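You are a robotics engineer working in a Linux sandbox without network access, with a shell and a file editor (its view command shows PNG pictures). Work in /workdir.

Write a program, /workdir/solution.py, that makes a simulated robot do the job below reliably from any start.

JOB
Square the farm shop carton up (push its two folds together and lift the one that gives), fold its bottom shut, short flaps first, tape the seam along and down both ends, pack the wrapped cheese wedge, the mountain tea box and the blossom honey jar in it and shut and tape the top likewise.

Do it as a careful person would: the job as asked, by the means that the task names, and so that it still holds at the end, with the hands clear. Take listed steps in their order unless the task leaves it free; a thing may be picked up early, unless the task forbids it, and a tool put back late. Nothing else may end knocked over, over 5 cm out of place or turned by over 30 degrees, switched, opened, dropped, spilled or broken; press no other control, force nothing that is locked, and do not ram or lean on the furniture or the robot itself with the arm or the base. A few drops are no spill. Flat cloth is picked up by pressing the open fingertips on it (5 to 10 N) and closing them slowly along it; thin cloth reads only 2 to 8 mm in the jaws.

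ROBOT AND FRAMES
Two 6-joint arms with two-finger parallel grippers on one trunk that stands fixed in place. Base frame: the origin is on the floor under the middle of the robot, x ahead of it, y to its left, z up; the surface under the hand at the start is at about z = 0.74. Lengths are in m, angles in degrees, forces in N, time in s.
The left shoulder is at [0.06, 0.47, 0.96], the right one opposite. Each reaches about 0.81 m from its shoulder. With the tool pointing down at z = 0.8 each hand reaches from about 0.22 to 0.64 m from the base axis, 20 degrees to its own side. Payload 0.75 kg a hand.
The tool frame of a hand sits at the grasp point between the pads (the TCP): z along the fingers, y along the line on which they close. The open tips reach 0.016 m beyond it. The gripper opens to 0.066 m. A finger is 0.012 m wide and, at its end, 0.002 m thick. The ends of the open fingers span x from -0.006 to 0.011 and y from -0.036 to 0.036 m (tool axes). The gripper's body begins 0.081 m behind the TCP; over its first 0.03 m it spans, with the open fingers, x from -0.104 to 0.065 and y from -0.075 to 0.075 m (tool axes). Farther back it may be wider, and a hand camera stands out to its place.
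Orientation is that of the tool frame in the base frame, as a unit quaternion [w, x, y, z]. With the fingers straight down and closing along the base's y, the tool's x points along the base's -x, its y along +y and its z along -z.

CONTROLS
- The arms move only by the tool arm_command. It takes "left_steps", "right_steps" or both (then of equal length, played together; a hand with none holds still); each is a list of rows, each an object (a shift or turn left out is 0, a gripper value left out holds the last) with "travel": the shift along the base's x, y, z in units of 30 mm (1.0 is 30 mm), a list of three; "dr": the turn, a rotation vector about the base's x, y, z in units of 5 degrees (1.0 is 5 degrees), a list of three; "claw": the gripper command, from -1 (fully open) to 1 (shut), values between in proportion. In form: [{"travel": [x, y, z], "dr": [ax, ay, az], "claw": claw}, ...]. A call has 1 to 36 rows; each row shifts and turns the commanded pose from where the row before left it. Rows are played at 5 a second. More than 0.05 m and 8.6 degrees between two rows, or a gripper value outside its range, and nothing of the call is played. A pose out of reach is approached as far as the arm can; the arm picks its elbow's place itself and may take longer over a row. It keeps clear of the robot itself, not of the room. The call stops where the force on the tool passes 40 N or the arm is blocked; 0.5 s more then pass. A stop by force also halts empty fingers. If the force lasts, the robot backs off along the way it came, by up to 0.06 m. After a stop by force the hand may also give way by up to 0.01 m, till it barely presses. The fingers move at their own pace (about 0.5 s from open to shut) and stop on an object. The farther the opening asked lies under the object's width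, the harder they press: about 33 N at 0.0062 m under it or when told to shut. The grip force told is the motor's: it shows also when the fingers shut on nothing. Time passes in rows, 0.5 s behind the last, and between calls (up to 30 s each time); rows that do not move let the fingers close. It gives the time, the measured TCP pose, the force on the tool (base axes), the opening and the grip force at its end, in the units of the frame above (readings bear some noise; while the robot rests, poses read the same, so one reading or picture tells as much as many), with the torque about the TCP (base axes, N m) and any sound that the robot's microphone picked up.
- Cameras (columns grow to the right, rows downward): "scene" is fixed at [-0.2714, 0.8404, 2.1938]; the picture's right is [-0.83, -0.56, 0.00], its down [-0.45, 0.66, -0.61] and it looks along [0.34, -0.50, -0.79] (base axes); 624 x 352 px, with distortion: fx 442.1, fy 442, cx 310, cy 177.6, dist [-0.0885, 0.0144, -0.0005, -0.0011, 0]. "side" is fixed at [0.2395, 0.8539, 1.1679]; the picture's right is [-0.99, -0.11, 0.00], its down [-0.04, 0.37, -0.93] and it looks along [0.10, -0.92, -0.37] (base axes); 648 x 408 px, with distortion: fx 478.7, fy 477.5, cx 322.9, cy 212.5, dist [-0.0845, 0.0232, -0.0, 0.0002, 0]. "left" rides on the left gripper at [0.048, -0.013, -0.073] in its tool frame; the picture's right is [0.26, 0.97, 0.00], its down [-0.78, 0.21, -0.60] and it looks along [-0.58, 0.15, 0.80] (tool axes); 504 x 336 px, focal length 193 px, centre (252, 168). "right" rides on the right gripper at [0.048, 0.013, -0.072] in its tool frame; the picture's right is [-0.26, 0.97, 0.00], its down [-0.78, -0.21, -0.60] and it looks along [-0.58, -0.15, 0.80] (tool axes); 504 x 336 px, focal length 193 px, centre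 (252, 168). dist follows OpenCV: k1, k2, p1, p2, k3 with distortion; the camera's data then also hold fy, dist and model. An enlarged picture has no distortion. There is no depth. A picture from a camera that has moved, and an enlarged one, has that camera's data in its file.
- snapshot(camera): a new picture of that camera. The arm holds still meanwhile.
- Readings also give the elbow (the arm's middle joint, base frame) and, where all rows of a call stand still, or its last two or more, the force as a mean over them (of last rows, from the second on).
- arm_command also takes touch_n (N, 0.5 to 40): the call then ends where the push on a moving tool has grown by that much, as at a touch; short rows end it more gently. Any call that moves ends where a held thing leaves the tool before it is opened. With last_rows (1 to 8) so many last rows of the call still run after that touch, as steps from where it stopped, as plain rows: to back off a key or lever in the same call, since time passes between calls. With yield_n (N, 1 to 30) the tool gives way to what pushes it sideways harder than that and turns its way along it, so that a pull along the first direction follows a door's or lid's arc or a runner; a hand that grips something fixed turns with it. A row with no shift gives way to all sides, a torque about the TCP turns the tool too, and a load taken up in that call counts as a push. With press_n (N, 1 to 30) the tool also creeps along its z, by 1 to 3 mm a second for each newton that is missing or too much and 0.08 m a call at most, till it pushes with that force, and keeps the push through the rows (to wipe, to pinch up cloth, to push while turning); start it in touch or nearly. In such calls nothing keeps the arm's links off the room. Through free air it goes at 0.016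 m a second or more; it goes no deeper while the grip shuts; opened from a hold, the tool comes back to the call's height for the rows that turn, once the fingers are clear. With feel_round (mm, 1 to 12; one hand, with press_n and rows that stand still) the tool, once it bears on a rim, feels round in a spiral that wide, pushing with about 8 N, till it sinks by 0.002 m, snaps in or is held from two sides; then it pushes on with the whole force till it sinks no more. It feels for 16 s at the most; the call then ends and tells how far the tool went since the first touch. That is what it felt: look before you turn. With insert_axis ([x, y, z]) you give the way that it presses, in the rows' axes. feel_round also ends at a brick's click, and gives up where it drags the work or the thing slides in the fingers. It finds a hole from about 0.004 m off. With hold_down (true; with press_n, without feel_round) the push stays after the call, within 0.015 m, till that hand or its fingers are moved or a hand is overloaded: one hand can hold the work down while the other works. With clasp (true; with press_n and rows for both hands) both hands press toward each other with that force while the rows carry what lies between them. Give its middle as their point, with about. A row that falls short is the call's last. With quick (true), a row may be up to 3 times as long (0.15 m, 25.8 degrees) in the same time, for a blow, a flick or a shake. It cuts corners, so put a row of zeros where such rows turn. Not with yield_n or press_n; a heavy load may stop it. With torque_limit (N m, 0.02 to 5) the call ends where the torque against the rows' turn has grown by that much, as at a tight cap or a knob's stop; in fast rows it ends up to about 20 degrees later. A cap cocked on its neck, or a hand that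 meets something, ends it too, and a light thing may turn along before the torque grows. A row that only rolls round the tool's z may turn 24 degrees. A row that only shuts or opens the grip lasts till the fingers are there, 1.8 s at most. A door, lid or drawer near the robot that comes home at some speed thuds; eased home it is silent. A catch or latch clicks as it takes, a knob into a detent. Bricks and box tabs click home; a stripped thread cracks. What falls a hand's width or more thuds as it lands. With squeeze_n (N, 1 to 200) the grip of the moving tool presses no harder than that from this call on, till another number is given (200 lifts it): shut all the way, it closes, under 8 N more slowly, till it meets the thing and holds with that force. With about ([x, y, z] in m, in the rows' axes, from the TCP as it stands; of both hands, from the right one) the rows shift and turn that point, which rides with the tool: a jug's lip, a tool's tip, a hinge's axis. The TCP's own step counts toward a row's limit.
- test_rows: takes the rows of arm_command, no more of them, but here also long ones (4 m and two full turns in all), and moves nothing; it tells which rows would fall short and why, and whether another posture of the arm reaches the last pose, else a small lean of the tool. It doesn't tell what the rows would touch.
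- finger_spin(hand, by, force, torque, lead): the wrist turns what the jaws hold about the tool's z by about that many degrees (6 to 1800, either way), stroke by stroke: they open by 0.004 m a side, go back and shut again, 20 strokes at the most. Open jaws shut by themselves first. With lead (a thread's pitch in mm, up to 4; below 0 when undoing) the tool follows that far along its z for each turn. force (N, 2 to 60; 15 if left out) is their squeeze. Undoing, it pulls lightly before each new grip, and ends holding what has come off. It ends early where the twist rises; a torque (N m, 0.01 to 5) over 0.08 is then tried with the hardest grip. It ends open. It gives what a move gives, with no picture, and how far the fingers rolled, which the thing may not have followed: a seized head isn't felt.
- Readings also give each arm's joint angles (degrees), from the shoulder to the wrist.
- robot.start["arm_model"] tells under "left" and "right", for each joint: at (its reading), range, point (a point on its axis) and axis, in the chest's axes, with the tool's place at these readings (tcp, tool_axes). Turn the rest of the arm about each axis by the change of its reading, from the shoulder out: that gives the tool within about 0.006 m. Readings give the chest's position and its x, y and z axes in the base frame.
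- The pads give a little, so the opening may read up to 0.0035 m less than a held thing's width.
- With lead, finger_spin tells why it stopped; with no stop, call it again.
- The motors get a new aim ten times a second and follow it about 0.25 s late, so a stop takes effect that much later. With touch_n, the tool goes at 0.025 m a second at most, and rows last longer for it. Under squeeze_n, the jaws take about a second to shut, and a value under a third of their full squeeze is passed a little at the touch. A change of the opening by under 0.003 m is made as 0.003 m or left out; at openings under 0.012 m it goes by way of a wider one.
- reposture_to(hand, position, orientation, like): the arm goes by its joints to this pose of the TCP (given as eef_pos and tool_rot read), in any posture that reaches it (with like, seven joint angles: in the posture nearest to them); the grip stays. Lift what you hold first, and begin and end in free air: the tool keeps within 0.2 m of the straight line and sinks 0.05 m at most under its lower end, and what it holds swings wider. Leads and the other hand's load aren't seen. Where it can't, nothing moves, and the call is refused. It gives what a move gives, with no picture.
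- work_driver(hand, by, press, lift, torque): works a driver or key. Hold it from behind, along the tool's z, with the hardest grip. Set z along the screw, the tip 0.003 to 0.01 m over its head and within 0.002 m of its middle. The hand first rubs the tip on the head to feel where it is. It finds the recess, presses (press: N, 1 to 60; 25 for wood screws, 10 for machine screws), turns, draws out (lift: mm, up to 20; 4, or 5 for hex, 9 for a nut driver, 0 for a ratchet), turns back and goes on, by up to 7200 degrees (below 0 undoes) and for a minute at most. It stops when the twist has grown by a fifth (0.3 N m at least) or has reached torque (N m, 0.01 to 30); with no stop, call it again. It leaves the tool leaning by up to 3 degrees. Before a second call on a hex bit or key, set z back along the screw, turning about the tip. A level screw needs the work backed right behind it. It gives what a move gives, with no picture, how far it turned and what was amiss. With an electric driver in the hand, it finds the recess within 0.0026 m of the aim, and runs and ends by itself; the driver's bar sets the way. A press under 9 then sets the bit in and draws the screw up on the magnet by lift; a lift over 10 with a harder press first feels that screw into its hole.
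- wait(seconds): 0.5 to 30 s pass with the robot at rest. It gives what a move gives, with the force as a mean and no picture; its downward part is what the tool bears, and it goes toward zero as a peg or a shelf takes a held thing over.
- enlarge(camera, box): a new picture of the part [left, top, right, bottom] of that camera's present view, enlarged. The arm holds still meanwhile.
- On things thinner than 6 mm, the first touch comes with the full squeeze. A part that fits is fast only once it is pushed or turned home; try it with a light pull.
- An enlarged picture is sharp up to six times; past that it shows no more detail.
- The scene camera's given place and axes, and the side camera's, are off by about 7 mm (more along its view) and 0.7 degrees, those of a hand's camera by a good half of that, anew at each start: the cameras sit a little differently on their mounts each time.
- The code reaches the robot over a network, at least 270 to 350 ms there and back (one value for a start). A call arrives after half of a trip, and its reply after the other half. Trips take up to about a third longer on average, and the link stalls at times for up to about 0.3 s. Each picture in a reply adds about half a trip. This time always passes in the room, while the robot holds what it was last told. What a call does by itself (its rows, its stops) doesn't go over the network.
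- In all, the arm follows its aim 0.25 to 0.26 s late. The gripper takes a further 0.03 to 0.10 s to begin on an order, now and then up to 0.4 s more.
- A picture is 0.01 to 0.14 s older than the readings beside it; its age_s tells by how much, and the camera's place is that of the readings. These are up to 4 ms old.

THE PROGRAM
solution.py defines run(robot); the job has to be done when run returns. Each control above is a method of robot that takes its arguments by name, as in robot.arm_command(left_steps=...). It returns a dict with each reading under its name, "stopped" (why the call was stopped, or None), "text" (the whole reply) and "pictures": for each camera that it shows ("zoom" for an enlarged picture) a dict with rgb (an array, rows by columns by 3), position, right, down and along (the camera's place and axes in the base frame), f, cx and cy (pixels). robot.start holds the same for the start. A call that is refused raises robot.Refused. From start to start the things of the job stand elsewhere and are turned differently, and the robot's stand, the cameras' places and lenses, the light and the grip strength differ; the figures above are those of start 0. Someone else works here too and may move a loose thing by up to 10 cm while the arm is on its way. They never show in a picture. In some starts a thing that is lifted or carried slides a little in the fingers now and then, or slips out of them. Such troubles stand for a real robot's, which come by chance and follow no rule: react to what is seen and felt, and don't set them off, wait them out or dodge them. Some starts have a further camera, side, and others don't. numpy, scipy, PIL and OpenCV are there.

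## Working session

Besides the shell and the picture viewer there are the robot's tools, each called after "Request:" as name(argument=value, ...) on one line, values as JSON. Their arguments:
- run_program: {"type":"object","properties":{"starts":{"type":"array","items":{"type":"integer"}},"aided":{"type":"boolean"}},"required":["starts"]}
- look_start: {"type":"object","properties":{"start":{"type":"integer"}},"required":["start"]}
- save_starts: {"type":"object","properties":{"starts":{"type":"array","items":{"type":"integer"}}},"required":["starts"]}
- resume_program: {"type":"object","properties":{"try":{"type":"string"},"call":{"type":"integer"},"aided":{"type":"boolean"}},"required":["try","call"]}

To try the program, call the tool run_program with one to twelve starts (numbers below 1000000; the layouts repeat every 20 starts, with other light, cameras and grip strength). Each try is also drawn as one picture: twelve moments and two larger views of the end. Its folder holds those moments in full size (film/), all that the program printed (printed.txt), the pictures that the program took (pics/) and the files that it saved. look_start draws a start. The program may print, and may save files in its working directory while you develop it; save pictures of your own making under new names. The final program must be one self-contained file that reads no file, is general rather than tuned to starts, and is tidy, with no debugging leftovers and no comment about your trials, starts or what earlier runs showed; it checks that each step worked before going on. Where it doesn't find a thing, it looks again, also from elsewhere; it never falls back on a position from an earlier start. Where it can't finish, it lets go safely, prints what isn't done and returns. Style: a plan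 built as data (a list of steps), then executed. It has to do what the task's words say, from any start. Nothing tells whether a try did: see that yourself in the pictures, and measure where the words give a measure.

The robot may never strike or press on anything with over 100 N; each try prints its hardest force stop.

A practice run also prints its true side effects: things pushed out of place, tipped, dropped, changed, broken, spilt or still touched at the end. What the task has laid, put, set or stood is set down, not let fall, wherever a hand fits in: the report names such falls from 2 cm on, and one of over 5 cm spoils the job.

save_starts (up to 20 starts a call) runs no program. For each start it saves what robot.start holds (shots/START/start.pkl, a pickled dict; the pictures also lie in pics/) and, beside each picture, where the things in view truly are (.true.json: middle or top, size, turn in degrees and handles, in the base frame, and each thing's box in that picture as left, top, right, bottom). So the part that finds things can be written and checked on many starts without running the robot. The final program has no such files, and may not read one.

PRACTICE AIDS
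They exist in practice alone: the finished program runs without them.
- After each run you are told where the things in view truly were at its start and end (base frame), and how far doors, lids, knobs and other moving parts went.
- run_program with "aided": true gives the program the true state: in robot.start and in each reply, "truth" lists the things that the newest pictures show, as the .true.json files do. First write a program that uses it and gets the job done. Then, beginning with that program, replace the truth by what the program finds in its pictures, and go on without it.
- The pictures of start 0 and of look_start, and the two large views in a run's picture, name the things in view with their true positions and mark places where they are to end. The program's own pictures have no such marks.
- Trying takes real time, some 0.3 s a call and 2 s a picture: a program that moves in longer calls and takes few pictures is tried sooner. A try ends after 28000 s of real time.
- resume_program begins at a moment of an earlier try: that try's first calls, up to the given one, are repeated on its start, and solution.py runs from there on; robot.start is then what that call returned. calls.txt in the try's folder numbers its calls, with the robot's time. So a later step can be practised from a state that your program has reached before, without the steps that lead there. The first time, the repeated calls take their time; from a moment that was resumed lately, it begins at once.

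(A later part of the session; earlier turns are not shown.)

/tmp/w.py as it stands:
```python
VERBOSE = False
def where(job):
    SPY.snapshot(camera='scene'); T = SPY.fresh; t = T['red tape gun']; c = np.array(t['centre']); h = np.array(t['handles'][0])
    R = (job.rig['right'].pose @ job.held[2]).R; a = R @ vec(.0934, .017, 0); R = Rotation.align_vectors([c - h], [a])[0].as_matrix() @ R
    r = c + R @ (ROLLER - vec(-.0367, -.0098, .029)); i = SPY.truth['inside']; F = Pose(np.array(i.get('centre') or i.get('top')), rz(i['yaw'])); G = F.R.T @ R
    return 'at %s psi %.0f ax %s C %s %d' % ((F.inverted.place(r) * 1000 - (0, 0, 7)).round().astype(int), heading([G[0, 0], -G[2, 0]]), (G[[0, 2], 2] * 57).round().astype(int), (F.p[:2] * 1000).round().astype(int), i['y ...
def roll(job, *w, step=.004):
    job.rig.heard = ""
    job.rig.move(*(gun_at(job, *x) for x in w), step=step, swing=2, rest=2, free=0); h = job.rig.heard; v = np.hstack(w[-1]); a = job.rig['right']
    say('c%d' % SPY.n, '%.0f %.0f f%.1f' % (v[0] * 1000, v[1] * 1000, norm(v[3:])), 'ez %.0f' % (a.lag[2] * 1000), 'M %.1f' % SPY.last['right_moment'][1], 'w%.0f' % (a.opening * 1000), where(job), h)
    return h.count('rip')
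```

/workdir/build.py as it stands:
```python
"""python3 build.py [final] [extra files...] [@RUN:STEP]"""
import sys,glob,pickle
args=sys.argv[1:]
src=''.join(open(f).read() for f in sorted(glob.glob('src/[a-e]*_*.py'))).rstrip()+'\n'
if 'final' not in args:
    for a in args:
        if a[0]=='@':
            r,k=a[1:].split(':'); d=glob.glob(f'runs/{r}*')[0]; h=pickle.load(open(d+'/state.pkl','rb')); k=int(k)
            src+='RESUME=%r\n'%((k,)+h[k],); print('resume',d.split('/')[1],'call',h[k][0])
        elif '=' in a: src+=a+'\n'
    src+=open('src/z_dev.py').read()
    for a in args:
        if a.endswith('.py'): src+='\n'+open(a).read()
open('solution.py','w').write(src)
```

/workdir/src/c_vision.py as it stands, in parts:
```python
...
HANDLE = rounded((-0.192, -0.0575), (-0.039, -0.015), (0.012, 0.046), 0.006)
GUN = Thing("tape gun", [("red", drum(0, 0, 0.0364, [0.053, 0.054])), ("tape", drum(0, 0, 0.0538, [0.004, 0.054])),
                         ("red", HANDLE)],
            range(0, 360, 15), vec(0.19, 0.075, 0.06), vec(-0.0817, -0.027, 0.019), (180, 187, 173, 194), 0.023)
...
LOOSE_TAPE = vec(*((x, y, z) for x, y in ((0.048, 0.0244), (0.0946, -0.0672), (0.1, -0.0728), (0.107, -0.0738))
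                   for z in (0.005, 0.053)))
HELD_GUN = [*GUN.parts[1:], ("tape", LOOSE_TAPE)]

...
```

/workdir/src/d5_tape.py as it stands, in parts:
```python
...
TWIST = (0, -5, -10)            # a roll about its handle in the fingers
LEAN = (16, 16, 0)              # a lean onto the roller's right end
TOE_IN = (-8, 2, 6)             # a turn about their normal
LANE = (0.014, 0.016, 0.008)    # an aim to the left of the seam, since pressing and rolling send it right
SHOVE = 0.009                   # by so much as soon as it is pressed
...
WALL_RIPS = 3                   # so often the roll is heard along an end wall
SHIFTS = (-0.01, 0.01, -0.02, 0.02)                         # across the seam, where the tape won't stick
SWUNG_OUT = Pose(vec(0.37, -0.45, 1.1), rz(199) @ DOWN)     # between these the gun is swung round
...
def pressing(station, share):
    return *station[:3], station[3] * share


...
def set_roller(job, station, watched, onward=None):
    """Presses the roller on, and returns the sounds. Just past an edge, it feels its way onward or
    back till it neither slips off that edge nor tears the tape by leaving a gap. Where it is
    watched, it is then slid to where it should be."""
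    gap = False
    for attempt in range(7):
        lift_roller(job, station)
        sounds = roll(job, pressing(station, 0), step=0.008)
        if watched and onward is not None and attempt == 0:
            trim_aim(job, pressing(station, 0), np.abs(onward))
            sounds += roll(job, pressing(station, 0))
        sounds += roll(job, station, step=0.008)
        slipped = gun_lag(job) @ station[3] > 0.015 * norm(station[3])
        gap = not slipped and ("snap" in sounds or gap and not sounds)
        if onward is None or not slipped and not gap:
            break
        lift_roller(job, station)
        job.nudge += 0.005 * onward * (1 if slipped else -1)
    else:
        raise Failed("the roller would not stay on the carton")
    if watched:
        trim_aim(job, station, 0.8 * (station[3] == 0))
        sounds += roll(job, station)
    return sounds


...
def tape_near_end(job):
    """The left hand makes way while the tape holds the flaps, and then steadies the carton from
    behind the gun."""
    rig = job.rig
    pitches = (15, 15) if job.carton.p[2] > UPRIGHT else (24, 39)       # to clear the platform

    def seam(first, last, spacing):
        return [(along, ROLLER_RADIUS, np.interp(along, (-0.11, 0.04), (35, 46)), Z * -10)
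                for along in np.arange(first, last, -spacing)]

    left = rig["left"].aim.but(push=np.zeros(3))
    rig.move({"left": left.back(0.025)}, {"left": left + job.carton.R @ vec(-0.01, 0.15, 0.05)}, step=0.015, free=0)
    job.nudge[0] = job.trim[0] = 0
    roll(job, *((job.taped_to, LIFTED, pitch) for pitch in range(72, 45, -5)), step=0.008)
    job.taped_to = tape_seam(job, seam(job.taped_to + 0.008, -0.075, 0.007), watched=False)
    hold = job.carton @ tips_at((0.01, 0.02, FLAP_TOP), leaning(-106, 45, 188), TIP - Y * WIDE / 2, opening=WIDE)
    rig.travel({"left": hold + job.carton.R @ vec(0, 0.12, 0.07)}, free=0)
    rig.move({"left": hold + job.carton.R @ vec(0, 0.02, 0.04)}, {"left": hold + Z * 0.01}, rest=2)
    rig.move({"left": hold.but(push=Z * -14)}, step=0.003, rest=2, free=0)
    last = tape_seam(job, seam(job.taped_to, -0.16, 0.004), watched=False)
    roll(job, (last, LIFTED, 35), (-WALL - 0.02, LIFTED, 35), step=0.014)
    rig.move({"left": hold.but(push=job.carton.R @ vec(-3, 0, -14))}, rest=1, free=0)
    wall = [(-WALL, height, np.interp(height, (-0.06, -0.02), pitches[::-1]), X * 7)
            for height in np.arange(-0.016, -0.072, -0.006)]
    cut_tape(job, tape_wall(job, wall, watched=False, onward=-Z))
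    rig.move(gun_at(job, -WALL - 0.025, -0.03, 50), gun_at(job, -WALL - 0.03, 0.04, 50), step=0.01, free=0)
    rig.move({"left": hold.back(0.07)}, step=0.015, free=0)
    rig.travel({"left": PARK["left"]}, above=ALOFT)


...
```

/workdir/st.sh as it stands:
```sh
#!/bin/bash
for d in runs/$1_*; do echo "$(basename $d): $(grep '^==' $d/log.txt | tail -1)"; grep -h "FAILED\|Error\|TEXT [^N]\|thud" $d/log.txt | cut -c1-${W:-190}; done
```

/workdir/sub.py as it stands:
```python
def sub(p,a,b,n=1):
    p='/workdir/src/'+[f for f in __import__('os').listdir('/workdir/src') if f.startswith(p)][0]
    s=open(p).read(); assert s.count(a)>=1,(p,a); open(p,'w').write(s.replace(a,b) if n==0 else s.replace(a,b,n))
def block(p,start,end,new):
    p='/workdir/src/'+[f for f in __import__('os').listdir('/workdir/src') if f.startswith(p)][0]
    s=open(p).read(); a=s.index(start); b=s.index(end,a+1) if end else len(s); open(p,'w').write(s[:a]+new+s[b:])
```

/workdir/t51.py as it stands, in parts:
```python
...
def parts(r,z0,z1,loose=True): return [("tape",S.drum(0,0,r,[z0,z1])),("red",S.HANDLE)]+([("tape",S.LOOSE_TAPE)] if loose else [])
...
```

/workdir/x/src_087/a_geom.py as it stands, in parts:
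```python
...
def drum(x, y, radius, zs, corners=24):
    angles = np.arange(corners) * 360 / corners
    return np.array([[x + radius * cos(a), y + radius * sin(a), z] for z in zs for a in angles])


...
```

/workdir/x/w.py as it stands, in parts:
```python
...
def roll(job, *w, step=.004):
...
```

```bash
cd /workdir; cat > x/e48.py <<'E'
from sub import *
sub('c_vision','HELD_GUN = [*GUN.parts[1:], ("tape", LOOSE_TAPE)]','HELD_GUN = [("tape", drum(0, 0, 0.0525, [0.004, 0.054])), ("red", HANDLE), ("tape", LOOSE_TAPE)]')
sub('d5','LEAN = (16, 16, 0) ','LEAN = (21, 16, 0) ')
sub('d5','LANE = (0.014, 0.016, 0.008)','LANE = (0.011, 0.016, 0.008)')
sub('d5','SHIFTS = (-0.01, 0.01, -0.02, 0.02)                         #','SHIFTS = (0.011, -0.011, 0.022, -0.022)                     #')
sub('d5','''        sounds = roll(job, pressing(station, 0), step=0.008)
        if watched and onward is not None and attempt == 0:
''','''        sounds = roll(job, pressing(station, 0), step=0.008) if station[1] > 0 or watched else []
        if watched and onward is not None and attempt == 0:
''')
sub('d5','np.arange(-0.016, -0.072, -0.006)','np.arange(-0.014, -0.07, -0.006)')
E
PYTHONPATH=. python3 x/e48.py; python3 build.py; python3 dry2.py 1 2 3 | grep -v "^The carton is\|^calls\|^Not done\|^Could"; python3 build.py x/w.py; cp -r src x/src_092
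```

```text
1 cpu 9 clock 1352
   == 5 fold the bottom's !!! c105 ['gap 0.027']
   == 8 fold the bottom's !!! c119 ['gap 0.026']
2 cpu 10 clock 1308
   == 5 fold the bottom's !!! c91 ['gap 0.027']
   == 8 fold the bottom's !!! c105 ['gap 0.026']
3 cpu 11 clock 1387
   == 1 set the goods asi slid tea box left 35 [-0.069 -0.04   0.   ]
   == 5 fold the bottom's !!! c109 ['gap 0.027']
   == 8 fold the bottom's !!! c123 ['gap 0.026']
```

Request:
run_program(starts=[1,2,3,5,8,10], aided=true)

```text
start 1: the program ran to its end; ended at 763 s after 326 calls; force stops 0; side effects: parcel gun is still touched; picture: runs/092_start1/film.png
truly, at the start (base frame, m): farm shop carton middle [0.346, -0.311, 0.742], turned -94.0 degrees; wrapped cheese wedge middle [0.312, 0.008, 0.76], turned -160.0 degrees; farm shop carton inside top [0.302, -0.307, 0.818], turned -94.0 degrees; mountain tea box middle [0.404, -0.127, 0.76], turned 22.0 degrees; blossom honey jar middle [0.57, -0.028, 0.771], turned 46.0 degrees; farm shop carton back bottom flap middle [0.247, -0.454, 0.751], turned to 0.0 degrees (shut 90.0, open 0.0); farm shop carton front bottom flap middle [0.258, -0.304, 0.742], turned to 0.0 degrees (shut 90.0, open 0.0); farm shop carton back wall middle [0.335, -0.46, 0.751], turned to 178.0 degrees (shut 90.0, open 0.0); farm shop carton left bottom flap middle [0.264, -0.269, 0.748], turned to 0.0 degrees (shut 90.0, open 0.0); farm shop carton right bottom flap middle [0.248, -0.489, 0.744], turned to -0.0 degrees (shut 90.0, open 0.0); farm shop carton left wall middle [0.349, -0.276, 0.748], turned to 2.0 degrees (shut 90.0, open 0.0); farm shop carton right wall middle [0.333, -0.495, 0.744], turned to 2.0 degrees (shut 90.0, open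 0.0); farm shop carton back top flap middle [0.424, -0.467, 0.751], turned to 0.0 degrees (shut 90.0, open 0.0); farm shop carton front top flap middle [0.435, -0.317, 0.742], turned to 0.0 degrees (shut 90.0, open 0.0); farm shop carton left top flap middle [0.434, -0.282, 0.748], turned to 0.0 degrees (shut 90.0, open 0.0); farm shop carton right top flap middle [0.417, -0.502, 0.744], turned to -0.0 degrees (shut 90.0, open 0.0)
truly, at the end (base frame, m): farm shop carton middle [0.299, -0.086, 0.866], turned -30.0 degrees; wrapped cheese wedge middle [0.574, 0.268, 0.76], turned -1.0 degrees; farm shop carton inside top [0.337, -0.019, 0.911], turned -30.0 degrees; mountain tea box middle [0.575, 0.176, 0.76], turned 1.0 degrees; blossom honey jar middle [0.251, 0.226, 0.771], turned -44.0 degrees; red tape gun middle [0.192, 0.029, 1.058], turned -23.0 degrees; farm shop carton back bottom flap middle [0.354, 0.015, 0.919], turned to 87.2 degrees (shut 90.0, open 0.0); farm shop carton right bottom flap middle [0.4, -0.056, 0.912], turned to 91.4 degrees (shut 90.0, open 0.0); farm shop carton back wall middle [0.373, 0.048, 0.866], turned to 89.5 degrees (shut 90.0, open 0.0); farm shop carton front bottom flap middle [0.318, -0.053, 0.917], turned to 90.4 degrees (shut 90.0, open 0.0); farm shop carton left bottom flap middle [0.272, 0.018, 0.91], turned to 94.2 degrees (shut 90.0, open 0.0); farm shop carton right wall middle [0.433, -0.074, 0.866], turned to 90.5 degrees (shut 90.0, open 0.0); farm shop carton left wall middle [0.239, 0.037, 0.866], turned to 90.5 degrees (shut 90.0, open 0.0); farm shop carton back top flap middle [0.373, 0.047, 0.778], turned to 1.6 degrees (shut 90.0, open 0.0); farm shop carton right top flap middle [0.433, -0.074,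 0.782], turned to -0.0 degrees (shut 90.0, open 0.0); farm shop carton left top flap middle [0.239, 0.037, 0.782], turned to 0.0 degrees (shut 90.0, open 0.0)
truly, parts that move: farm shop carton back bottom flap turns from 90 (shut) to 0 (open) degrees: 0 at the start, 0 to 90.5 on the way, 87.2 at the end; farm shop carton front bottom flap turns from 90 (shut) to 0 (open) degrees: 0 at the start, -1.1 to 90.4 on the way, 90.4 at the end; farm shop carton back wall turns from 90 (shut) to 0 (open) degrees: 178 at the start, 45 to 178 on the way, 89.5 at the end; farm shop carton left bottom flap turns from 90 (shut) to 0 (open) degrees: 0 at the start, 0 to 155.1 on the way, 94.2 at the end; farm shop carton right bottom flap turns from 90 (shut) to 0 (open) degrees: -0 at the start, -0 to 150.2 on the way, 91.4 at the end; farm shop carton left wall turns from 90 (shut) to 0 (open) degrees: 2 at the start, 2 to 135 on the way, 90.5 at the end; farm shop carton right wall turns from 90 (shut) to 0 (open) degrees: 2 at the start, 2 to 135 on the way, 90.5 at the end; farm shop carton back top flap turns from 90 (shut) to 0 (open) degrees: 0 at the start, -2 to 1.7 on the way, 1.6 at the end
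Could not tape the bottom's seam and near end: an arm was stopped on its way.
Could not clear the hands and look again: a move leads out of the arms' reach.
Could not clear the hands and look again: a move leads out of the arms' reach.
Could not clear the hands and look again: a move leads out of the arms' reach.
Not done: tape the bottom's seam and near end; put the tape gun back; check the tape gun's place; check the bottom's tape; turn the carton upright; spread the top's long flaps; pack the cheese wedge; pack the tea box; pack the honey jar; fold the top's short flaps; have the carton at the work place; fold the top's long flaps; take the tape gun; tape the top's far end; tape the top's seam and near end; put the tape gun back; check the tape gun's place; check the top's tape.
calls 326

start 2: the program ran to its end; ended at 1588 s after 641 calls; force stops 0; side effects: none; picture: runs/092_start2/film.png
truly, at the start (base frame, m): farm shop carton middle [0.465, -0.086, 0.742], turned -98.0 degrees; wrapped cheese wedge middle [0.246, 0.128, 0.76], turned 143.0 degrees; farm shop carton inside top [0.421, -0.08, 0.818], turned -98.0 degrees; mountain tea box middle [0.388, 0.207, 0.76], turned -94.0 degrees; blossom honey jar middle [0.464, 0.077, 0.771], turned 82.0 degrees; farm shop carton back bottom flap middle [0.357, -0.222, 0.751], turned to 0.0 degrees (shut 90.0, open 0.0); farm shop carton front bottom flap middle [0.377, -0.074, 0.742], turned to 0.0 degrees (shut 90.0, open 0.0); farm shop carton right bottom flap middle [0.356, -0.258, 0.744], turned to -0.0 degrees (shut 90.0, open 0.0); farm shop carton left bottom flap middle [0.385, -0.039, 0.748], turned to 0.0 degrees (shut 90.0, open 0.0); farm shop carton back wall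 middle [0.445, -0.234, 0.751], turned to 178.0 degrees (shut 90.0, open 0.0); farm shop carton right wall middle [0.44, -0.269, 0.744], turned to 2.0 degrees (shut 90.0, open 0.0); farm shop carton left wall middle [0.469, -0.051, 0.748], turned to 2.0 degrees (shut 90.0, open 0.0); farm shop carton back top flap middle [0.533, -0.246, 0.751], turned to 0.0 degrees (shut 90.0, open 0.0); farm shop carton front top flap middle [0.553, -0.098, 0.742], turned to 0.0 degrees (shut 90.0, open 0.0); farm shop carton right top flap middle [0.524, -0.28, 0.744], turned to -0.0 degrees (shut 90.0, open 0.0); farm shop carton left top flap middle [0.554, -0.062, 0.748], turned to 0.0 degrees (shut 90.0, open 0.0)
truly, at the end (base frame, m): farm shop carton middle [0.344, -0.074, 0.792], turned 165.0 degrees; wrapped cheese wedge middle [0.428, -0.021, 0.767], turned -103.0 degrees; farm shop carton inside top [0.364, 0.0, 0.748], turned 165.0 degrees; mountain tea box middle [0.304, 0.014, 0.767], turned 76.0 degrees; blossom honey jar middle [0.365, -0.013, 0.774], turned 93.0 degrees; red tape gun middle [0.394, -0.512, 0.769], turned 24.0 degrees; farm shop carton front top flap middle [0.354, -0.038, 0.843], turned to 90.2 degrees (shut 90.0, open 0.0); farm shop carton back wall middle [0.39, 0.072, 0.792], turned to 87.7 degrees (shut 90.0, open 0.0); farm shop carton back top flap middle [0.38, 0.035, 0.843], turned to 90.3 degrees (shut 90.0, open 0.0)
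truly, parts that move: farm shop carton back bottom flap turns from 90 (shut) to 0 (open) degrees: 0 at the start, 0 to 90.5 on the way, 90 at the end; farm shop carton front bottom flap turns from 90 (shut) to 0 (open) degrees: 0 at the start, -0.5 to 90.5 on the way, 90 at the end; farm shop carton right bottom flap turns from 90 (shut) to 0 (open) degrees: -0 at the start, -0 to 157.8 on the way, 89.7 at the end; farm shop carton left bottom flap turns from 90 (shut) to 0 (open) degrees: 0 at the start, 0 to 155.4 on the way, 89.7 at the end; farm shop carton back wall turns from 90 (shut) to 0 (open) degrees: 178 at the start, 45 to 178 on the way, 87.7 at the end; farm shop carton right wall turns from 90 (shut) to 0 (open) degrees: 2 at the start, 2 to 135 on the way, 92.3 at the end; farm shop carton left wall turns from 90 (shut) to 0 (open) degrees: 2 at the start, 2 to 135 on the way, 92.3 at the end; farm shop carton back top flap turns from 90 (shut) to 0 (open) degrees: 0 at the start, -68 to 90.3 on the way, 90.3 at the end
The carton is packed and taped.
calls 641

start 3: the program ran to its end; ended at 2163 s after 881 calls; force stops 0; side effects: none; picture: runs/092_start3/film.png
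truly, at the start (base frame, m): wrapped cheese wedge middle [0.381, 0.008, 0.76], turned -59.0 degrees; farm shop carton inside top [0.343, -0.194, 0.818], turned -103.0 degrees; mountain tea box middle [0.609, 0.056, 0.76], turned 54.0 degrees; blossom honey jar middle [0.504, 0.011, 0.771], turned -97.0 degrees; farm shop carton left wall middle [0.395, -0.17, 0.748], turned to 2.0 degrees (shut 90.0, open 0.0); farm shop carton left bottom flap middle [0.312, -0.151, 0.748], turned to 0.0 degrees (shut 90.0, open 0.0); farm shop carton front bottom flap middle [0.3, -0.184, 0.742], turned to 0.0 degrees (shut 90.0, open 0.0); farm shop carton back wall middle [0.353, -0.35, 0.751], turned to 178.0 degrees (shut 90.0, open 0.0); farm shop carton back bottom flap middle [0.266, -0.33, 0.751], turned to 0.0 degrees (shut 90.0, open 0.0); farm shop carton left top flap middle [0.477, -0.189, 0.748], turned to 0.0 degrees (shut 90.0, open 0.0); farm shop carton front top flap middle [0.473, -0.224, 0.742], turned to 0.0 degrees (shut 90.0, open 0.0); farm shop carton right wall middle [0.345, -0.385, 0.744], turned to 2.0 degrees (shut 90.0, open 0.0); farm shop carton back top flap middle [0.439, -0.37, 0.751], turned to 0.0 degrees (shut 90.0, open 0.0); farm shop carton right bottom flap middle [0.262, -0.365, 0.744], turned to -0.0 degrees (shut 90.0, open 0.0); farm shop carton right top flap middle [0.428, -0.404, 0.744], turned to -0.0 degrees (shut 90.0, open 0.0); leaflet middle [0.691, -0.281, 0.873], turned -90.0 degrees
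truly, at the end (base frame, m): farm shop carton middle [0.351, -0.083, 0.792], turned 163.0 degrees; wrapped cheese wedge middle [0.432, -0.034, 0.767], turned -104.0 degrees; farm shop carton inside top [0.374, -0.009, 0.748], turned 163.0 degrees; mountain tea box middle [0.312, 0.007, 0.767], turned -106.0 degrees; blossom honey jar middle [0.373, -0.017, 0.775], turned -114.0 degrees; red tape gun middle [0.401, -0.631, 0.769], turned 9.0 degrees; farm shop carton front top flap middle [0.362, -0.046, 0.843], turned to 90.2 degrees (shut 90.0, open 0.0)
truly, parts that move: farm shop carton left wall turns from 90 (shut) to 0 (open) degrees: 2 at the start, 2 to 135 on the way, 92.3 at the end; farm shop carton left bottom flap turns from 90 (shut) to 0 (open) degrees: 0 at the start, 0 to 157 on the way, 89.7 at the end; farm shop carton front bottom flap turns from 90 (shut) to 0 (open) degrees: 0 at the start, -0.9 to 90.4 on the way, 90 at the end; farm shop carton back wall turns from 90 (shut) to 0 (open) degrees: 178 at the start, 45 to 178 on the way, 87.7 at the end; farm shop carton back bottom flap turns from 90 (shut) to 0 (open) degrees: 0 at the start, 0 to 90.5 on the way, 90 at the end; farm shop carton left top flap turns from 90 (shut) to 0 (open) degrees: 0 at the start, 0 to 132 on the way, 90 at the end; farm shop carton front top flap turns from 90 (shut) to 0 (open) degrees: 0 at the start, -61.5 to 90.3 on the way, 90.2 at the end; farm shop carton right wall turns from 90 (shut) to 0 (open) degrees: 2 at the start, 2 to 135 on the way, 92.3 at the end
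Could not square the carton up: the carton would not open out.
Could not square the carton up: a move leads out of the arms' reach.
The carton is packed and taped.
calls 881

start 5: the program ran to its end; ended at 1616 s after 710 calls; force stops 0; side effects: none; picture: runs/092_start5/film.png
truly, at the start (base frame, m): farm shop carton middle [0.309, -0.172, 0.742], turned -93.0 degrees; wrapped cheese wedge middle [0.353, 0.135, 0.76], turned 111.0 degrees; farm shop carton inside top [0.265, -0.169, 0.818], turned -93.0 degrees; mountain tea box middle [0.5, 0.139, 0.76], turned -84.0 degrees; blossom honey jar middle [0.383, -0.007, 0.771], turned 144.0 degrees; farm shop carton left wall middle [0.311, -0.137, 0.748], turned to 2.0 degrees (shut 90.0, open 0.0); farm shop carton left bottom flap middle [0.227, -0.132, 0.748], turned to 0.0 degrees (shut 90.0, open 0.0); farm shop carton front bottom flap middle [0.221, -0.167, 0.742], turned to 0.0 degrees (shut 90.0, open 0.0); farm shop carton left top flap middle [0.396, -0.142, 0.748], turned to 0.0 degrees (shut 90.0, open 0.0); farm shop carton front top flap middle [0.398, -0.177, 0.742], turned to 0.0 degrees (shut 90.0, open 0.0); farm shop carton back wall middle [0.3, -0.322, 0.751], turned to 178.0 degrees (shut 90.0, open 0.0); farm shop carton back bottom flap middle [0.212, -0.316, 0.751], turned to 0.0 degrees (shut 90.0, open 0.0); farm shop carton back top flap middle [0.389, -0.327, 0.751], turned to 0.0 degrees (shut 90.0, open 0.0)
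truly, at the end (base frame, m): farm shop carton middle [0.34, -0.072, 0.792], turned 162.0 degrees; wrapped cheese wedge middle [0.417, -0.031, 0.767], turned -106.0 degrees; farm shop carton inside top [0.364, 0.001, 0.748], turned 162.0 degrees; mountain tea box middle [0.299, 0.02, 0.767], turned -105.0 degrees; blossom honey jar middle [0.361, 0.003, 0.775], turned 155.0 degrees; red tape gun middle [0.413, -0.628, 0.769], turned 30.0 degrees; farm shop carton front top flap middle [0.352, -0.035, 0.843], turned to 90.0 degrees (shut 90.0, open 0.0)
truly, parts that move: farm shop carton left wall turns from 90 (shut) to 0 (open) degrees: 2 at the start, 2 to 135 on the way, 92.2 at the end; farm shop carton left bottom flap turns from 90 (shut) to 0 (open) degrees: 0 at the start, 0 to 152.9 on the way, 89.7 at the end; farm shop carton front bottom flap turns from 90 (shut) to 0 (open) degrees: 0 at the start, -0.4 to 90.4 on the way, 90 at the end; farm shop carton left top flap turns from 90 (shut) to 0 (open) degrees: 0 at the start, 0 to 132 on the way, 90 at the end; farm shop carton front top flap turns from 90 (shut) to 0 (open) degrees: 0 at the start, -62.2 to 90.3 on the way, 90 at the end; farm shop carton back wall turns from 90 (shut) to 0 (open) degrees: 178 at the start, 45 to 178 on the way, 87.8 at the end; farm shop carton back bottom flap turns from 90 (shut) to 0 (open) degrees: 0 at the start, 0 to 90.4 on the way, 90 at the end; farm shop carton back top flap turns from 90 (shut) to 0 (open) degrees: 0 at the start, -66.8 to 90.3 on the way, 90.3 at the end
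The carton is packed and taped.
calls 710

start 8: the program ran to its end; ended at 1550 s after 641 calls; force stops 0; side effects: none; picture: runs/092_start8/film.png
truly, at the start (base frame, m): farm shop carton middle [0.356, -0.258, 0.742], turned -128.0 degrees; wrapped cheese wedge middle [0.397, 0.005, 0.76], turned 82.0 degrees; farm shop carton inside top [0.321, -0.231, 0.818], turned -128.0 degrees; mountain tea box middle [0.523, 0.071, 0.76], turned -74.0 degrees; blossom honey jar middle [0.296, -0.066, 0.771], turned 18.0 degrees; farm shop carton back wall middle [0.264, -0.376, 0.751], turned to 178.0 degrees (shut 90.0, open 0.0); farm shop carton back top flap middle [0.334, -0.431, 0.751], turned to 0.0 degrees (shut 90.0, open 0.0); farm shop carton back bottom flap middle [0.194, -0.322, 0.751], turned to 0.0 degrees (shut 90.0, open 0.0); farm shop carton left bottom flap middle [0.311, -0.178, 0.748], turned to 0.0 degrees (shut 90.0, open 0.0); farm shop carton left wall middle [0.378, -0.23, 0.748], turned to 2.0 degrees (shut 90.0, open 0.0); farm shop carton front top flap middle [0.426, -0.313, 0.742], turned to 0.0 degrees (shut 90.0, open 0.0); farm shop carton front bottom flap middle [0.286, -0.203, 0.742], turned to 0.0 degrees (shut 90.0, open 0.0); farm shop carton left top flap middle [0.445, -0.282, 0.748], turned to 0.0 degrees (shut 90.0, open 0.0); leaflet middle [0.647, -0.309, 0.873], turned -101.0 degrees
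truly, at the end (base frame, m): farm shop carton middle [0.336, -0.081, 0.792], turned 165.0 degrees; wrapped cheese wedge middle [0.414, -0.025, 0.767], turned 71.0 degrees; farm shop carton inside top [0.356, -0.007, 0.748], turned 165.0 degrees; mountain tea box middle [0.292, 0.009, 0.767], turned -102.0 degrees; blossom honey jar middle [0.355, -0.01, 0.775], turned 3.0 degrees; red tape gun middle [0.465, -0.662, 0.769], turned -7.0 degrees; leaflet middle [0.647, -0.309, 0.873], turned -101.0 degrees; farm shop carton front top flap middle [0.346, -0.044, 0.843], turned to 90.2 degrees (shut 90.0, open 0.0)
truly, parts that move: farm shop carton back wall turns from 90 (shut) to 0 (open) degrees: 178 at the start, 45 to 178 on the way, 87.6 at the end; farm shop carton back top flap turns from 90 (shut) to 0 (open) degrees: 0 at the start, -67.6 to 90.3 on the way, 90.3 at the end; farm shop carton back bottom flap turns from 90 (shut) to 0 (open) degrees: 0 at the start, 0 to 90.4 on the way, 90 at the end; farm shop carton left bottom flap turns from 90 (shut) to 0 (open) degrees: 0 at the start, 0 to 153.6 on the way, 89.7 at the end; farm shop carton left wall turns from 90 (shut) to 0 (open) degrees: 2 at the start, 2 to 135 on the way, 92.4 at the end; farm shop carton front top flap turns from 90 (shut) to 0 (open) degrees: 0 at the start, -64.4 to 90.3 on the way, 90.2 at the end; farm shop carton front bottom flap turns from 90 (shut) to 0 (open) degrees: 0 at the start, -1 to 90.4 on the way, 90 at the end; farm shop carton left top flap turns from 90 (shut) to 0 (open) degrees: 0 at the start, 0 to 132 on the way, 90 at the end
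The carton is packed and taped.
calls 641

start 10: the program ran to its end; ended at 1318 s after 553 calls; force stops 1, the hardest at 40 N; side effects: parcel gun is still touched; picture: runs/092_start10/film.png
truly, at the start (base frame, m): farm shop carton middle [0.375, -0.125, 0.742], turned -90.0 degrees; wrapped cheese wedge middle [0.377, 0.276, 0.76], turned -153.0 degrees; farm shop carton inside top [0.33, -0.125, 0.818], turned -90.0 degrees; mountain tea box middle [0.527, 0.107, 0.76], turned -171.0 degrees; blossom honey jar middle [0.384, 0.109, 0.771], turned -175.0 degrees; farm shop carton left bottom flap middle [0.29, -0.09, 0.748], turned to 0.0 degrees (shut 90.0, open 0.0); farm shop carton left wall middle [0.375, -0.09, 0.748], turned to 2.0 degrees (shut 90.0, open 0.0); farm shop carton front bottom flap middle [0.286, -0.125, 0.742], turned to 0.0 degrees (shut 90.0, open 0.0); farm shop carton left top flap middle [0.46, -0.09, 0.748], turned to 0.0 degrees (shut 90.0, open 0.0); farm shop carton front top flap middle [0.464, -0.125, 0.742], turned to 0.0 degrees (shut 90.0, open 0.0); farm shop carton back bottom flap middle [0.286, -0.275, 0.751], turned to 0.0 degrees (shut 90.0, open 0.0); farm shop carton back wall middle [0.375, -0.275, 0.751], turned to 178.0 degrees (shut 90.0, open 0.0); farm shop carton right bottom flap middle [0.29, -0.31, 0.744], turned to -0.0 degrees (shut 90.0, open 0.0); farm shop carton right wall middle [0.375, -0.31, 0.744], turned to 2.0 degrees (shut 90.0, open 0.0); farm shop carton back top flap middle [0.464, -0.275, 0.751], turned to 0.0 degrees (shut 90.0, open 0.0); farm shop carton right top flap middle [0.46, -0.31, 0.744], turned to -0.0 degrees (shut 90.0, open 0.0)
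truly, at the end (base frame, m): farm shop carton middle [0.333, -0.079, 0.792], turned 159.0 degrees; wrapped cheese wedge middle [0.42, -0.035, 0.767], turned -111.0 degrees; farm shop carton inside top [0.361, -0.007, 0.748], turned 159.0 degrees; mountain tea box middle [0.3, 0.016, 0.767], turned 72.0 degrees; blossom honey jar middle [0.361, -0.011, 0.774], turned -166.0 degrees; red tape gun middle [0.133, 0.097, 1.042], turned -30.0 degrees; farm shop carton back top flap middle [0.38, 0.027, 0.843], turned to 90.3 degrees (shut 90.0, open 0.0); farm shop carton left top flap middle [0.433, -0.033, 0.839], turned to 90.0 degrees (shut 90.0, open 0.0); farm shop carton front top flap middle [0.347, -0.043, 0.843], turned to 90.3 degrees (shut 90.0, open 0.0); farm shop carton right top flap middle [0.294, 0.017, 0.839], turned to 90.0 degrees (shut 90.0, open 0.0); farm shop carton back wall middle [0.394, 0.063, 0.792], turned to 87.8 degrees (shut 90.0, open 0.0); farm shop carton left wall middle [0.468, -0.048, 0.792], turned to 92.2 degrees (shut 90.0, open 0.0); farm shop carton right wall middle [0.259, 0.032, 0.792], turned to 92.3 degrees (shut 90.0, open 0.0); farm shop carton left bottom flap middle [0.433, -0.033, 0.745], turned to 89.7 degrees (shut 90.0, open 0.0); farm shop carton back bottom flap middle [0.38, 0.027, 0.742], turned to 90.0 degrees (shut 90.0, open 0.0); farm shop carton front bottom flap middle [0.347, -0.043, 0.742], turned to 90.0 degrees (shut 90.0, open 0.0)
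truly, parts that move: farm shop carton left bottom flap turns from 90 (shut) to 0 (open) degrees: 0 at the start, 0 to 153.8 on the way, 89.7 at the end; farm shop carton left wall turns from 90 (shut) to 0 (open) degrees: 2 at the start, 2 to 135 on the way, 92.2 at the end; farm shop carton front bottom flap turns from 90 (shut) to 0 (open) degrees: 0 at the start, -1.6 to 90.5 on the way, 90 at the end; farm shop carton left top flap turns from 90 (shut) to 0 (open) degrees: 0 at the start, 0 to 131.9 on the way, 90 at the end; farm shop carton front top flap turns from 90 (shut) to 0 (open) degrees: 0 at the start, -62.1 to 90.3 on the way, 90.3 at the end; farm shop carton back bottom flap turns from 90 (shut) to 0 (open) degrees: 0 at the start, 0 to 90.4 on the way, 90 at the end; farm shop carton back wall turns from 90 (shut) to 0 (open) degrees: 178 at the start, 45 to 178 on the way, 87.8 at the end; farm shop carton right bottom flap turns from 90 (shut) to 0 (open) degrees: -0 at the start, -0 to 156.8 on the way, 89.7 at the end
Could not tape the top's seam and near end: an arm was stopped on its way.
Could not clear the hands and look again: an arm was stopped on its way.
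Could not clear the hands and look again: a move leads out of the arms' reach.
Could not clear the hands and look again: a move leads out of the arms' reach.
Not done: tape the top's seam and near end; put the tape gun back; check the tape gun's place; check the top's tape.
calls 553
```

```bash
cd /workdir; ./st.sh 092
```

```text
092_start1: == 10 tape the bottom's far end (call 196)
   c192 TEXT stopped in row 1 (right hand): the held thing left the tool; the commanded pose is now the measured one {}
   FAILED c323 an arm was stopped on its way ['tape_near_end:1921', 'travel:407', '_logged_move:2075']
092_start10: == 24 tape the top's far end (call 441)
   c548 TEXT stopped in row 4 (right hand): the force on the tool passed its limit at 40 N (the readings are from after the stop); the commanded pose is now the measured one {'stops so far':
   FAILED c548 an arm was stopped on its way ['tape_near_end:1929', 'tape_wall:1839', 'set_roller:1797']
092_start2: == 28 check the top's tape (call 628)
092_start3: == 28 check the top's tape (call 868)
   FAILED c187 the carton would not open out ['square_carton:1300']
   FAILED c253 a move leads out of the arms' reach ['square_carton:1295', '_logged_move:2075', 'move:372']
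092_start5: == 28 check the top's tape (call 697)
092_start8: == 28 check the top's tape (call 628)
```

```bash
cd /workdir; tail -32 runs/092_start1/log.txt | cut -c1-170; echo; grep -v "stops so far" runs/092_start10/log.txt | tail -24 | cut -c1-170
```

```text
  see c277 3 -0 7 -0 4 -0 62/72 57 c0.6 | 96 3 11 p73 ax -6 -14 | @98 3 15 p73 ax -7 -15 C -7 5 1
...   c282 TEXT None {'heard': 'rip'}
c282 81 -11 12 f12 t 3 4 0 e 6 1 -5 M-0.4 @87 -4 14 p72 ax -6 -13 C -7 5 1 R
.   c285 TEXT None {'heard': 'rip'}
c285 67 -11 12 f12 t 3 4 0 e 5 1 -5 M-0.4 @73 -2 15 p71 ax -8 -14 C -7 5 1 R
..   c289 TEXT None {'heard': 'rip'}
c289 46 -11 12 f12 t 3 4 0 e 5 0 -5 M-0.3 @50 -4 14 p72 ax -7 -13 C -7 5 1 R
..   c293 TEXT None {'heard': 'rip'}
c293 25 -11 12 f12 t 3 4 0 e 6 1 -5 M-0.4 @32 -3 14 p72 ax -6 -13 C -7 5 1 R
.== 11 tape the bottom's seam and near end (call 295)
 c296 l [0.367 0.137 1.005] e [14.1 -5.3 25.7] [-3.1 -2.5  0.3] F [ 5 -9  1] w 0.0601 q [-55   0 109  30  44 -57]
.   c300 TEXT None {'heard': 'rip'}
c300 36 -11 12 f10 t 0 4 0 e 1 1 -1 M-0.9 @30 -1 15 p47 ax -6 -16 C -7 8 1 R
..   c304 TEXT None {'heard': 'rip'}
c304 15 -11 12 f10 t 0 4 0 e 4 1 -5 M-0.7 @18 -5 13 p44 ax -5 -15 C -7 8 1 R
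..   c308 TEXT None {'heard': 'rip'}
c308 -6 -11 12 f10 t 0 4 0 e 2 1 -5 M-0.7 @-7 -4 14 p43 ax -5 -15 C -7 8 1 R
.   c311 TEXT None {'heard': 'rip'}
c311 -20 -11 12 f10 t 0 4 0 e 3 1 -4 M-0.7 @-19 -4 14 p41 ax -5 -15 C -7 8 1 R
..   c315 TEXT None {'heard': 'rip'}
c315 -41 -11 12 f10 t 0 4 0 e 1 1 -4 M-0.7 @-39 -4 15 p39 ax -4 -15 C -7 8 1 R
..   c319 TEXT None {'heard': 'rip'}
c319 -62 -11 12 f10 t 0 4 0 e 2 1 -5 M-0.6 @-61 -6 13 p38 ax -5 -15 C -7 8 1 R
.   c323 TEXT None {'left hand out of reach, approached as far as the arm can': 'row 3 (row 3: the arm is stretched; short by 0.003 m and 5.0 degrees)'}
 c323 l [0.424 0.062 1.029] e [0. 0. 0.] [0. 0. 0.] F [-4  2  0] w 0.066 q [-35  55  13 -40 116 111]
   FAILED c323 an arm was stopped on its way ['tape_near_end:1921', 'travel:407', '_logged_move:2075']
 c324 r [0.155 0.064 1.083] e [ 2.8  0.9 -4.4] [-3.4 -0.6  0.6] F [ 2 -6  3] M [-0.3 -0.8  0.1] w 0.0221 q [101  25  77 -73  76  57]
 c324 l [0.424 0.062 1.03 ] e [ 0.2 -0.1  1.3] [-0.2 -0.3 -0.1] F [-2  2  1] w 0.066 q [-35  55  13 -40 116 111]
 c325 r [0.155 0.064 1.083] e [ 2.9  0.5 -4.7] [-3.4 -0.5  0.5] F [ 3 -6  2] M [-0.3 -0.8  0.1] w 0.0221 q [101  25  77 -73  76  57]
 c325 l [0.424 0.062 1.031] e [ 0.  -0.2  1.5] [-0.2 -0.2 -0.1] F [-2  2  2] w 0.066 q [-35  55  13 -40 116 111]
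 c326 r [0.155 0.064 1.083] e [ 2.9  0.5 -4.7] [-3.4 -0.5  0.5] F [ 3 -5  3] M [-0.3 -0.8  0.1] w 0.0221 q [101  25  77 -73  76  57]
 c326 l [0.424 0.062 1.031] e [ 0.1 -0.3  1.9] [-0.3 -0.3 -0.1] F [-3  2  1] w 0.066 q [-35  55  13 -40 116 111]

c498 25 0 12 f10 t -5 -0 0 e 4 -2 -8 M-0.0 @27 -6 14 p69 ax -6 -13 C -0 -1 6 R
.== 25 tape the top's seam and near end (call 500)
 c501 l [0.332 0.171 0.906] e [-1.  -0.9  0.8] [ 0.2 -0.1 -0.3] F [ 4 -8 -3] w 0.06 q [-57   2 127  41  28 -68]
.c505 28 0 12 f10 t 0 -0 0 e -1 1 -3 M-0.8 @22 -1 13 p45 ax -8 -13 C -1 -0 6 
..   c509 TEXT None {'heard': 'rip'}
c509 7 0 12 f10 t 0 -0 0 e 5 1 -7 M-0.7 @11 0 13 p42 ax -7 -12 C -1 -0 6 R
..   c513 TEXT None {'heard': 'rip'}
c513 -14 0 12 f10 t 0 -0 0 e 5 1 -7 M-0.7 @-10 2 14 p41 ax -7 -12 C -1 -0 6 R
.   c516 TEXT None {'heard': 'rip'}
c516 -28 0 12 f10 t 0 -0 0 e 5 0 -7 M-0.8 @-26 3 12 p40 ax -8 -12 C -1 -0 6 R
..   c520 TEXT None {'heard': 'rip'}
c520 -49 0 12 f10 t 0 -0 0 e 5 1 -7 M-0.8 @-45 4 14 p38 ax -8 -12 C -1 -0 6 R
.   c523 TEXT None {'heard': 'rip'}
c523 -63 0 12 f10 t 0 -0 0 e 6 1 -7 M-0.8 @-60 5 13 p38 ax -7 -11 C -1 -0 6 R
. c527 l [0.439 0.097 0.95 ] e [1.3 0.2 1.4] [ 0.3 -0.2 -0.3] F [-9  4  0] w 0.066 q [-30  44  54 -45  94 171]
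 c528 l [ 0.384 -0.013  0.89 ] e [ 0.7 -2.4  1.3] [ 0.3 -0.4 -0.2] F [-13  11   1] w 0.066 q [-42  52  50 -47  82 166]
 c529 l [ 0.383 -0.01   0.878] e [-0.5  0.1 -0.1] [0.1 0.5 0.4] F [ 9 -6 19] w 0.0636 q [-42  52  52 -48  80 167]
.c532 -63 0 12 f10 t 0 -0 0 e 2 2 -5 M-1.2 @-63 9 12 p38 ax -9 -13 C -1 -0 6 
.....   c539 TEXT None {'heard': 'rip'}
c539 -87 0 12 f10 t 0 -0 0 e 6 0 -5 M-0.9 @-80 7 14 p35 ax -8 -12 C -1 -0 6 R
...   c544 TEXT None {'heard': 'rip'}
c544 -103 0 12 f10 t 0 -0 0 e 6 2 -6 M-0.8 @-96 10 14 p34 ax -8 -12 C -1 -0 6 R
 c547 l [ 0.383 -0.009  0.878] e [-0.6  0.9 -0.7] [-0.2  0.4  0.2] F [ 3 -1 17] w 0.0634 q [-42  52  53 -48  80 168]
   FAILED c548 an arm was stopped on its way ['tape_near_end:1929', 'tape_wall:1839', 'set_roller:1797']
```

```bash
cd /workdir; tail -12 runs/092_start10/log.txt | cut -c1-200; grep -n "^== 9" -A24 runs/092_start1/log.txt | cut -c1-170; grep -n "^== 8" -A30 runs/092_start1/log.txt | grep " l \[" | tail -4 | cut -c1-170
```

```text
.....   c539 TEXT None {'heard': 'rip'}
c539 -87 0 12 f10 t 0 -0 0 e 6 0 -5 M-0.9 @-80 7 14 p35 ax -8 -12 C -1 -0 6 R
...   c544 TEXT None {'heard': 'rip'}
c544 -103 0 12 f10 t 0 -0 0 e 6 2 -6 M-0.8 @-96 10 14 p34 ax -8 -12 C -1 -0 6 R
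 c547 l [ 0.383 -0.009  0.878] e [-0.6  0.9 -0.7] [-0.2  0.4  0.2] F [ 3 -1 17] w 0.0634 q [-42  52  53 -48  80 168]
   c548 TEXT stopped in row 4 (right hand): the force on the tool passed its limit at 40 N (the readings are from after the stop); the commanded pose is now the measured one {'stops so far': '1, the h
   FAILED c548 an arm was stopped on its way ['tape_near_end:1929', 'tape_wall:1839', 'set_roller:1797']
   c549 TEXT None {'stops so far': '1, the hardest at 40 N'}
   c550 TEXT None {'stops so far': '1, the hardest at 40 N'}
   c551 TEXT None {'left hand out of reach, approached as far as the arm can': 'row 2 (row 2: the arm is stretched; short by 0.021 m and 0.0 degrees)', 'stops so far': '1, the hardest at 40 N'}
   c552 TEXT None {'stops so far': '1, the hardest at 40 N'}
   c553 TEXT None {'stops so far': '1, the hardest at 40 N'}
191:== 9 take the tape gun (call 180)
192- c181 r [ 0.3   -0.422  1.062] e [ 0.2 -1.6  1.9] [ 0.4 -0.3  0.1] F [6 2 5] w 0.0657 q [ 11 -22 111   3  88   5]
193- c182 r [ 0.272 -0.455  1.077] e [-1.6  0.3  0.9] [ 0.6 -0.   0.3] F [6 0 2] w 0.0657 q [ 16 -30 116 -10  90  21]
194-   search c183 tape gun [ 0.466 -0.676 -6.12 ] true []
195- c184 r [ 0.425 -0.571  1.036] e [ 0.8 -0.  -0.9] [ 0.1  0.3 -0.2] F [-9  0 -2] w 0.0657 q [ -4   4  92 -19  85   5]
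196-   search c185 tape gun [ 0.465 -0.677 -5.96 ] true []
197- c186 r [ 0.38  -0.694  0.883] e [-1.3  1.2 -1.1] [ 0.2  0.1 -0.2] F [ 1 -1  4] w 0.0657 q [-35  15 106   3  58 155]
198-   search c187 tape gun [ 0.463 -0.676 -5.735] true ([0.44, -0.674, 0.769], -5.0, 0)
199- c188 r [ 0.377 -0.694  0.82 ] e [-1.8  0.7  0.5] [ 0.2 -0.  -0.2] F [ 1 -2  4] w 0.0657 q [-35  21 110   3  47 155]
200-   search c189 tape gun [ 0.463 -0.675 -5.051] true ([0.44, -0.674, 0.769], -5.0, 0)
201- c190 r [ 0.378 -0.695  0.789] e [-1.3 -0.3  0.4] [ 0.1  0.3 -0. ] F [ 1 -2  3] w 0.0657 q [-35  26 110   3  42 154]
202- c191 r [ 0.379 -0.694  0.76 ] e [-0.7  0.5  0.7] [0.2 0.3 0.3] F [ 2 -1  4] w 0.0657 q [-35  30 111   3  38 154]
203-   c192 TEXT stopped in row 1 (right hand): the held thing left the tool; the commanded pose is now the measured one {}
204- c194 r [ 0.456 -0.702  0.914] e [ 1.2 -1.4  0.6] [-0.3  0.3  0.2] F [-11   6  -6] w 0.0224 q [-30  24  85   2  69 159]
205- c196 r [ 0.373 -0.454  1.1  ] e [ 2.9 -4.2  0.4] [-0.4  0.1 -0.2] F [ 9  0 -1] M [-0.1 -0.1  0. ] w 0.0221 q [  3  -8  91   2  95 168]
206-== 10 tape the bottom's far end (call 196)
207- c198 r [ 0.372 -0.452  1.104] e [ 1.8 -1.8  3.9] [-0.8  1.   0.2] F [ 3  0 -2] M [ 0.3  0.1 -0. ] w 0.0221 q [  4  -8  90   2  96 -82]
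208- c199 r [ 0.489 -0.008  1.144] e [ 5.1  2.3 -0. ] [-0.3  1.2 -0.5] F [4 5 2] M [-0.   0.4  0. ] w 0.0218 q [ 48  28  44   1  58 -18]
209-  see c201 3 -0 8 -9 3 -0 53/57 59 c0.5 | 143 24 23 p73 ax 2 3 | @140 23 27 p73 ax 1 3 C -4 6 1
210- c203 r [ 0.5   -0.021  1.075] e [ 5.3 -4.5  0.1] [-0.7  1.4 -0.7] F [1 1 0] M [0.  0.4 0.1] w 0.0218 q [ 46  29  55   0  53 -14]
211-.   c206 TEXT None {'heard': 'rip'}
212-c206 125 0 -46 f9 t 0 0 0 e 3 -1 -1 M-1.2 @124 -1 -42 p80 ax 2 9 C -19 2 1 R
213-  see c209 2 0 6 -8 3 6 50/83 55 c0.5 | 110 -1 -43 p81 ax 0 9 | @124 -2 -42 p80 ax 2 9 C -19 6 1
214-..   c213 TEXT None {'heard': 'rip'}
215-c213 125 0 -34 f9 t 0 2 -0 e 3 -2 -8 M-1.1 @125 -3 -40 p81 ax 2 9 C -20 6 1 R
180- c174 l [0.402 0.086 1.046] e [-0.1  1.8 -1.9] [ 0.  -0.1  0.4] F [ 1 -1  4] w 0.0601 q [-35  22  68 -35  82 -15]
182- c175 l [0.392 0.058 1.004] e [-0.6  1.3 -2.7] [0.3 0.2 0.1] F [ 2 -1  4] w 0.0601 q [-38  25  72 -35  75 -14]
184- c176 l [0.33  0.005 0.955] e [12.   3.7  7.9] [-0.9 -1.5  0.2] F [ 9 -8  4] w 0.0597 q [-57  18  93  -9  39 -39]
186- c177 l [0.296 0.012 0.936] e [10.1  3.   7.2] [-0.4 -1.3  0.5] F [ 5 -3 16] w 0.0597 q [-72  21  93  38  52 -77]
```

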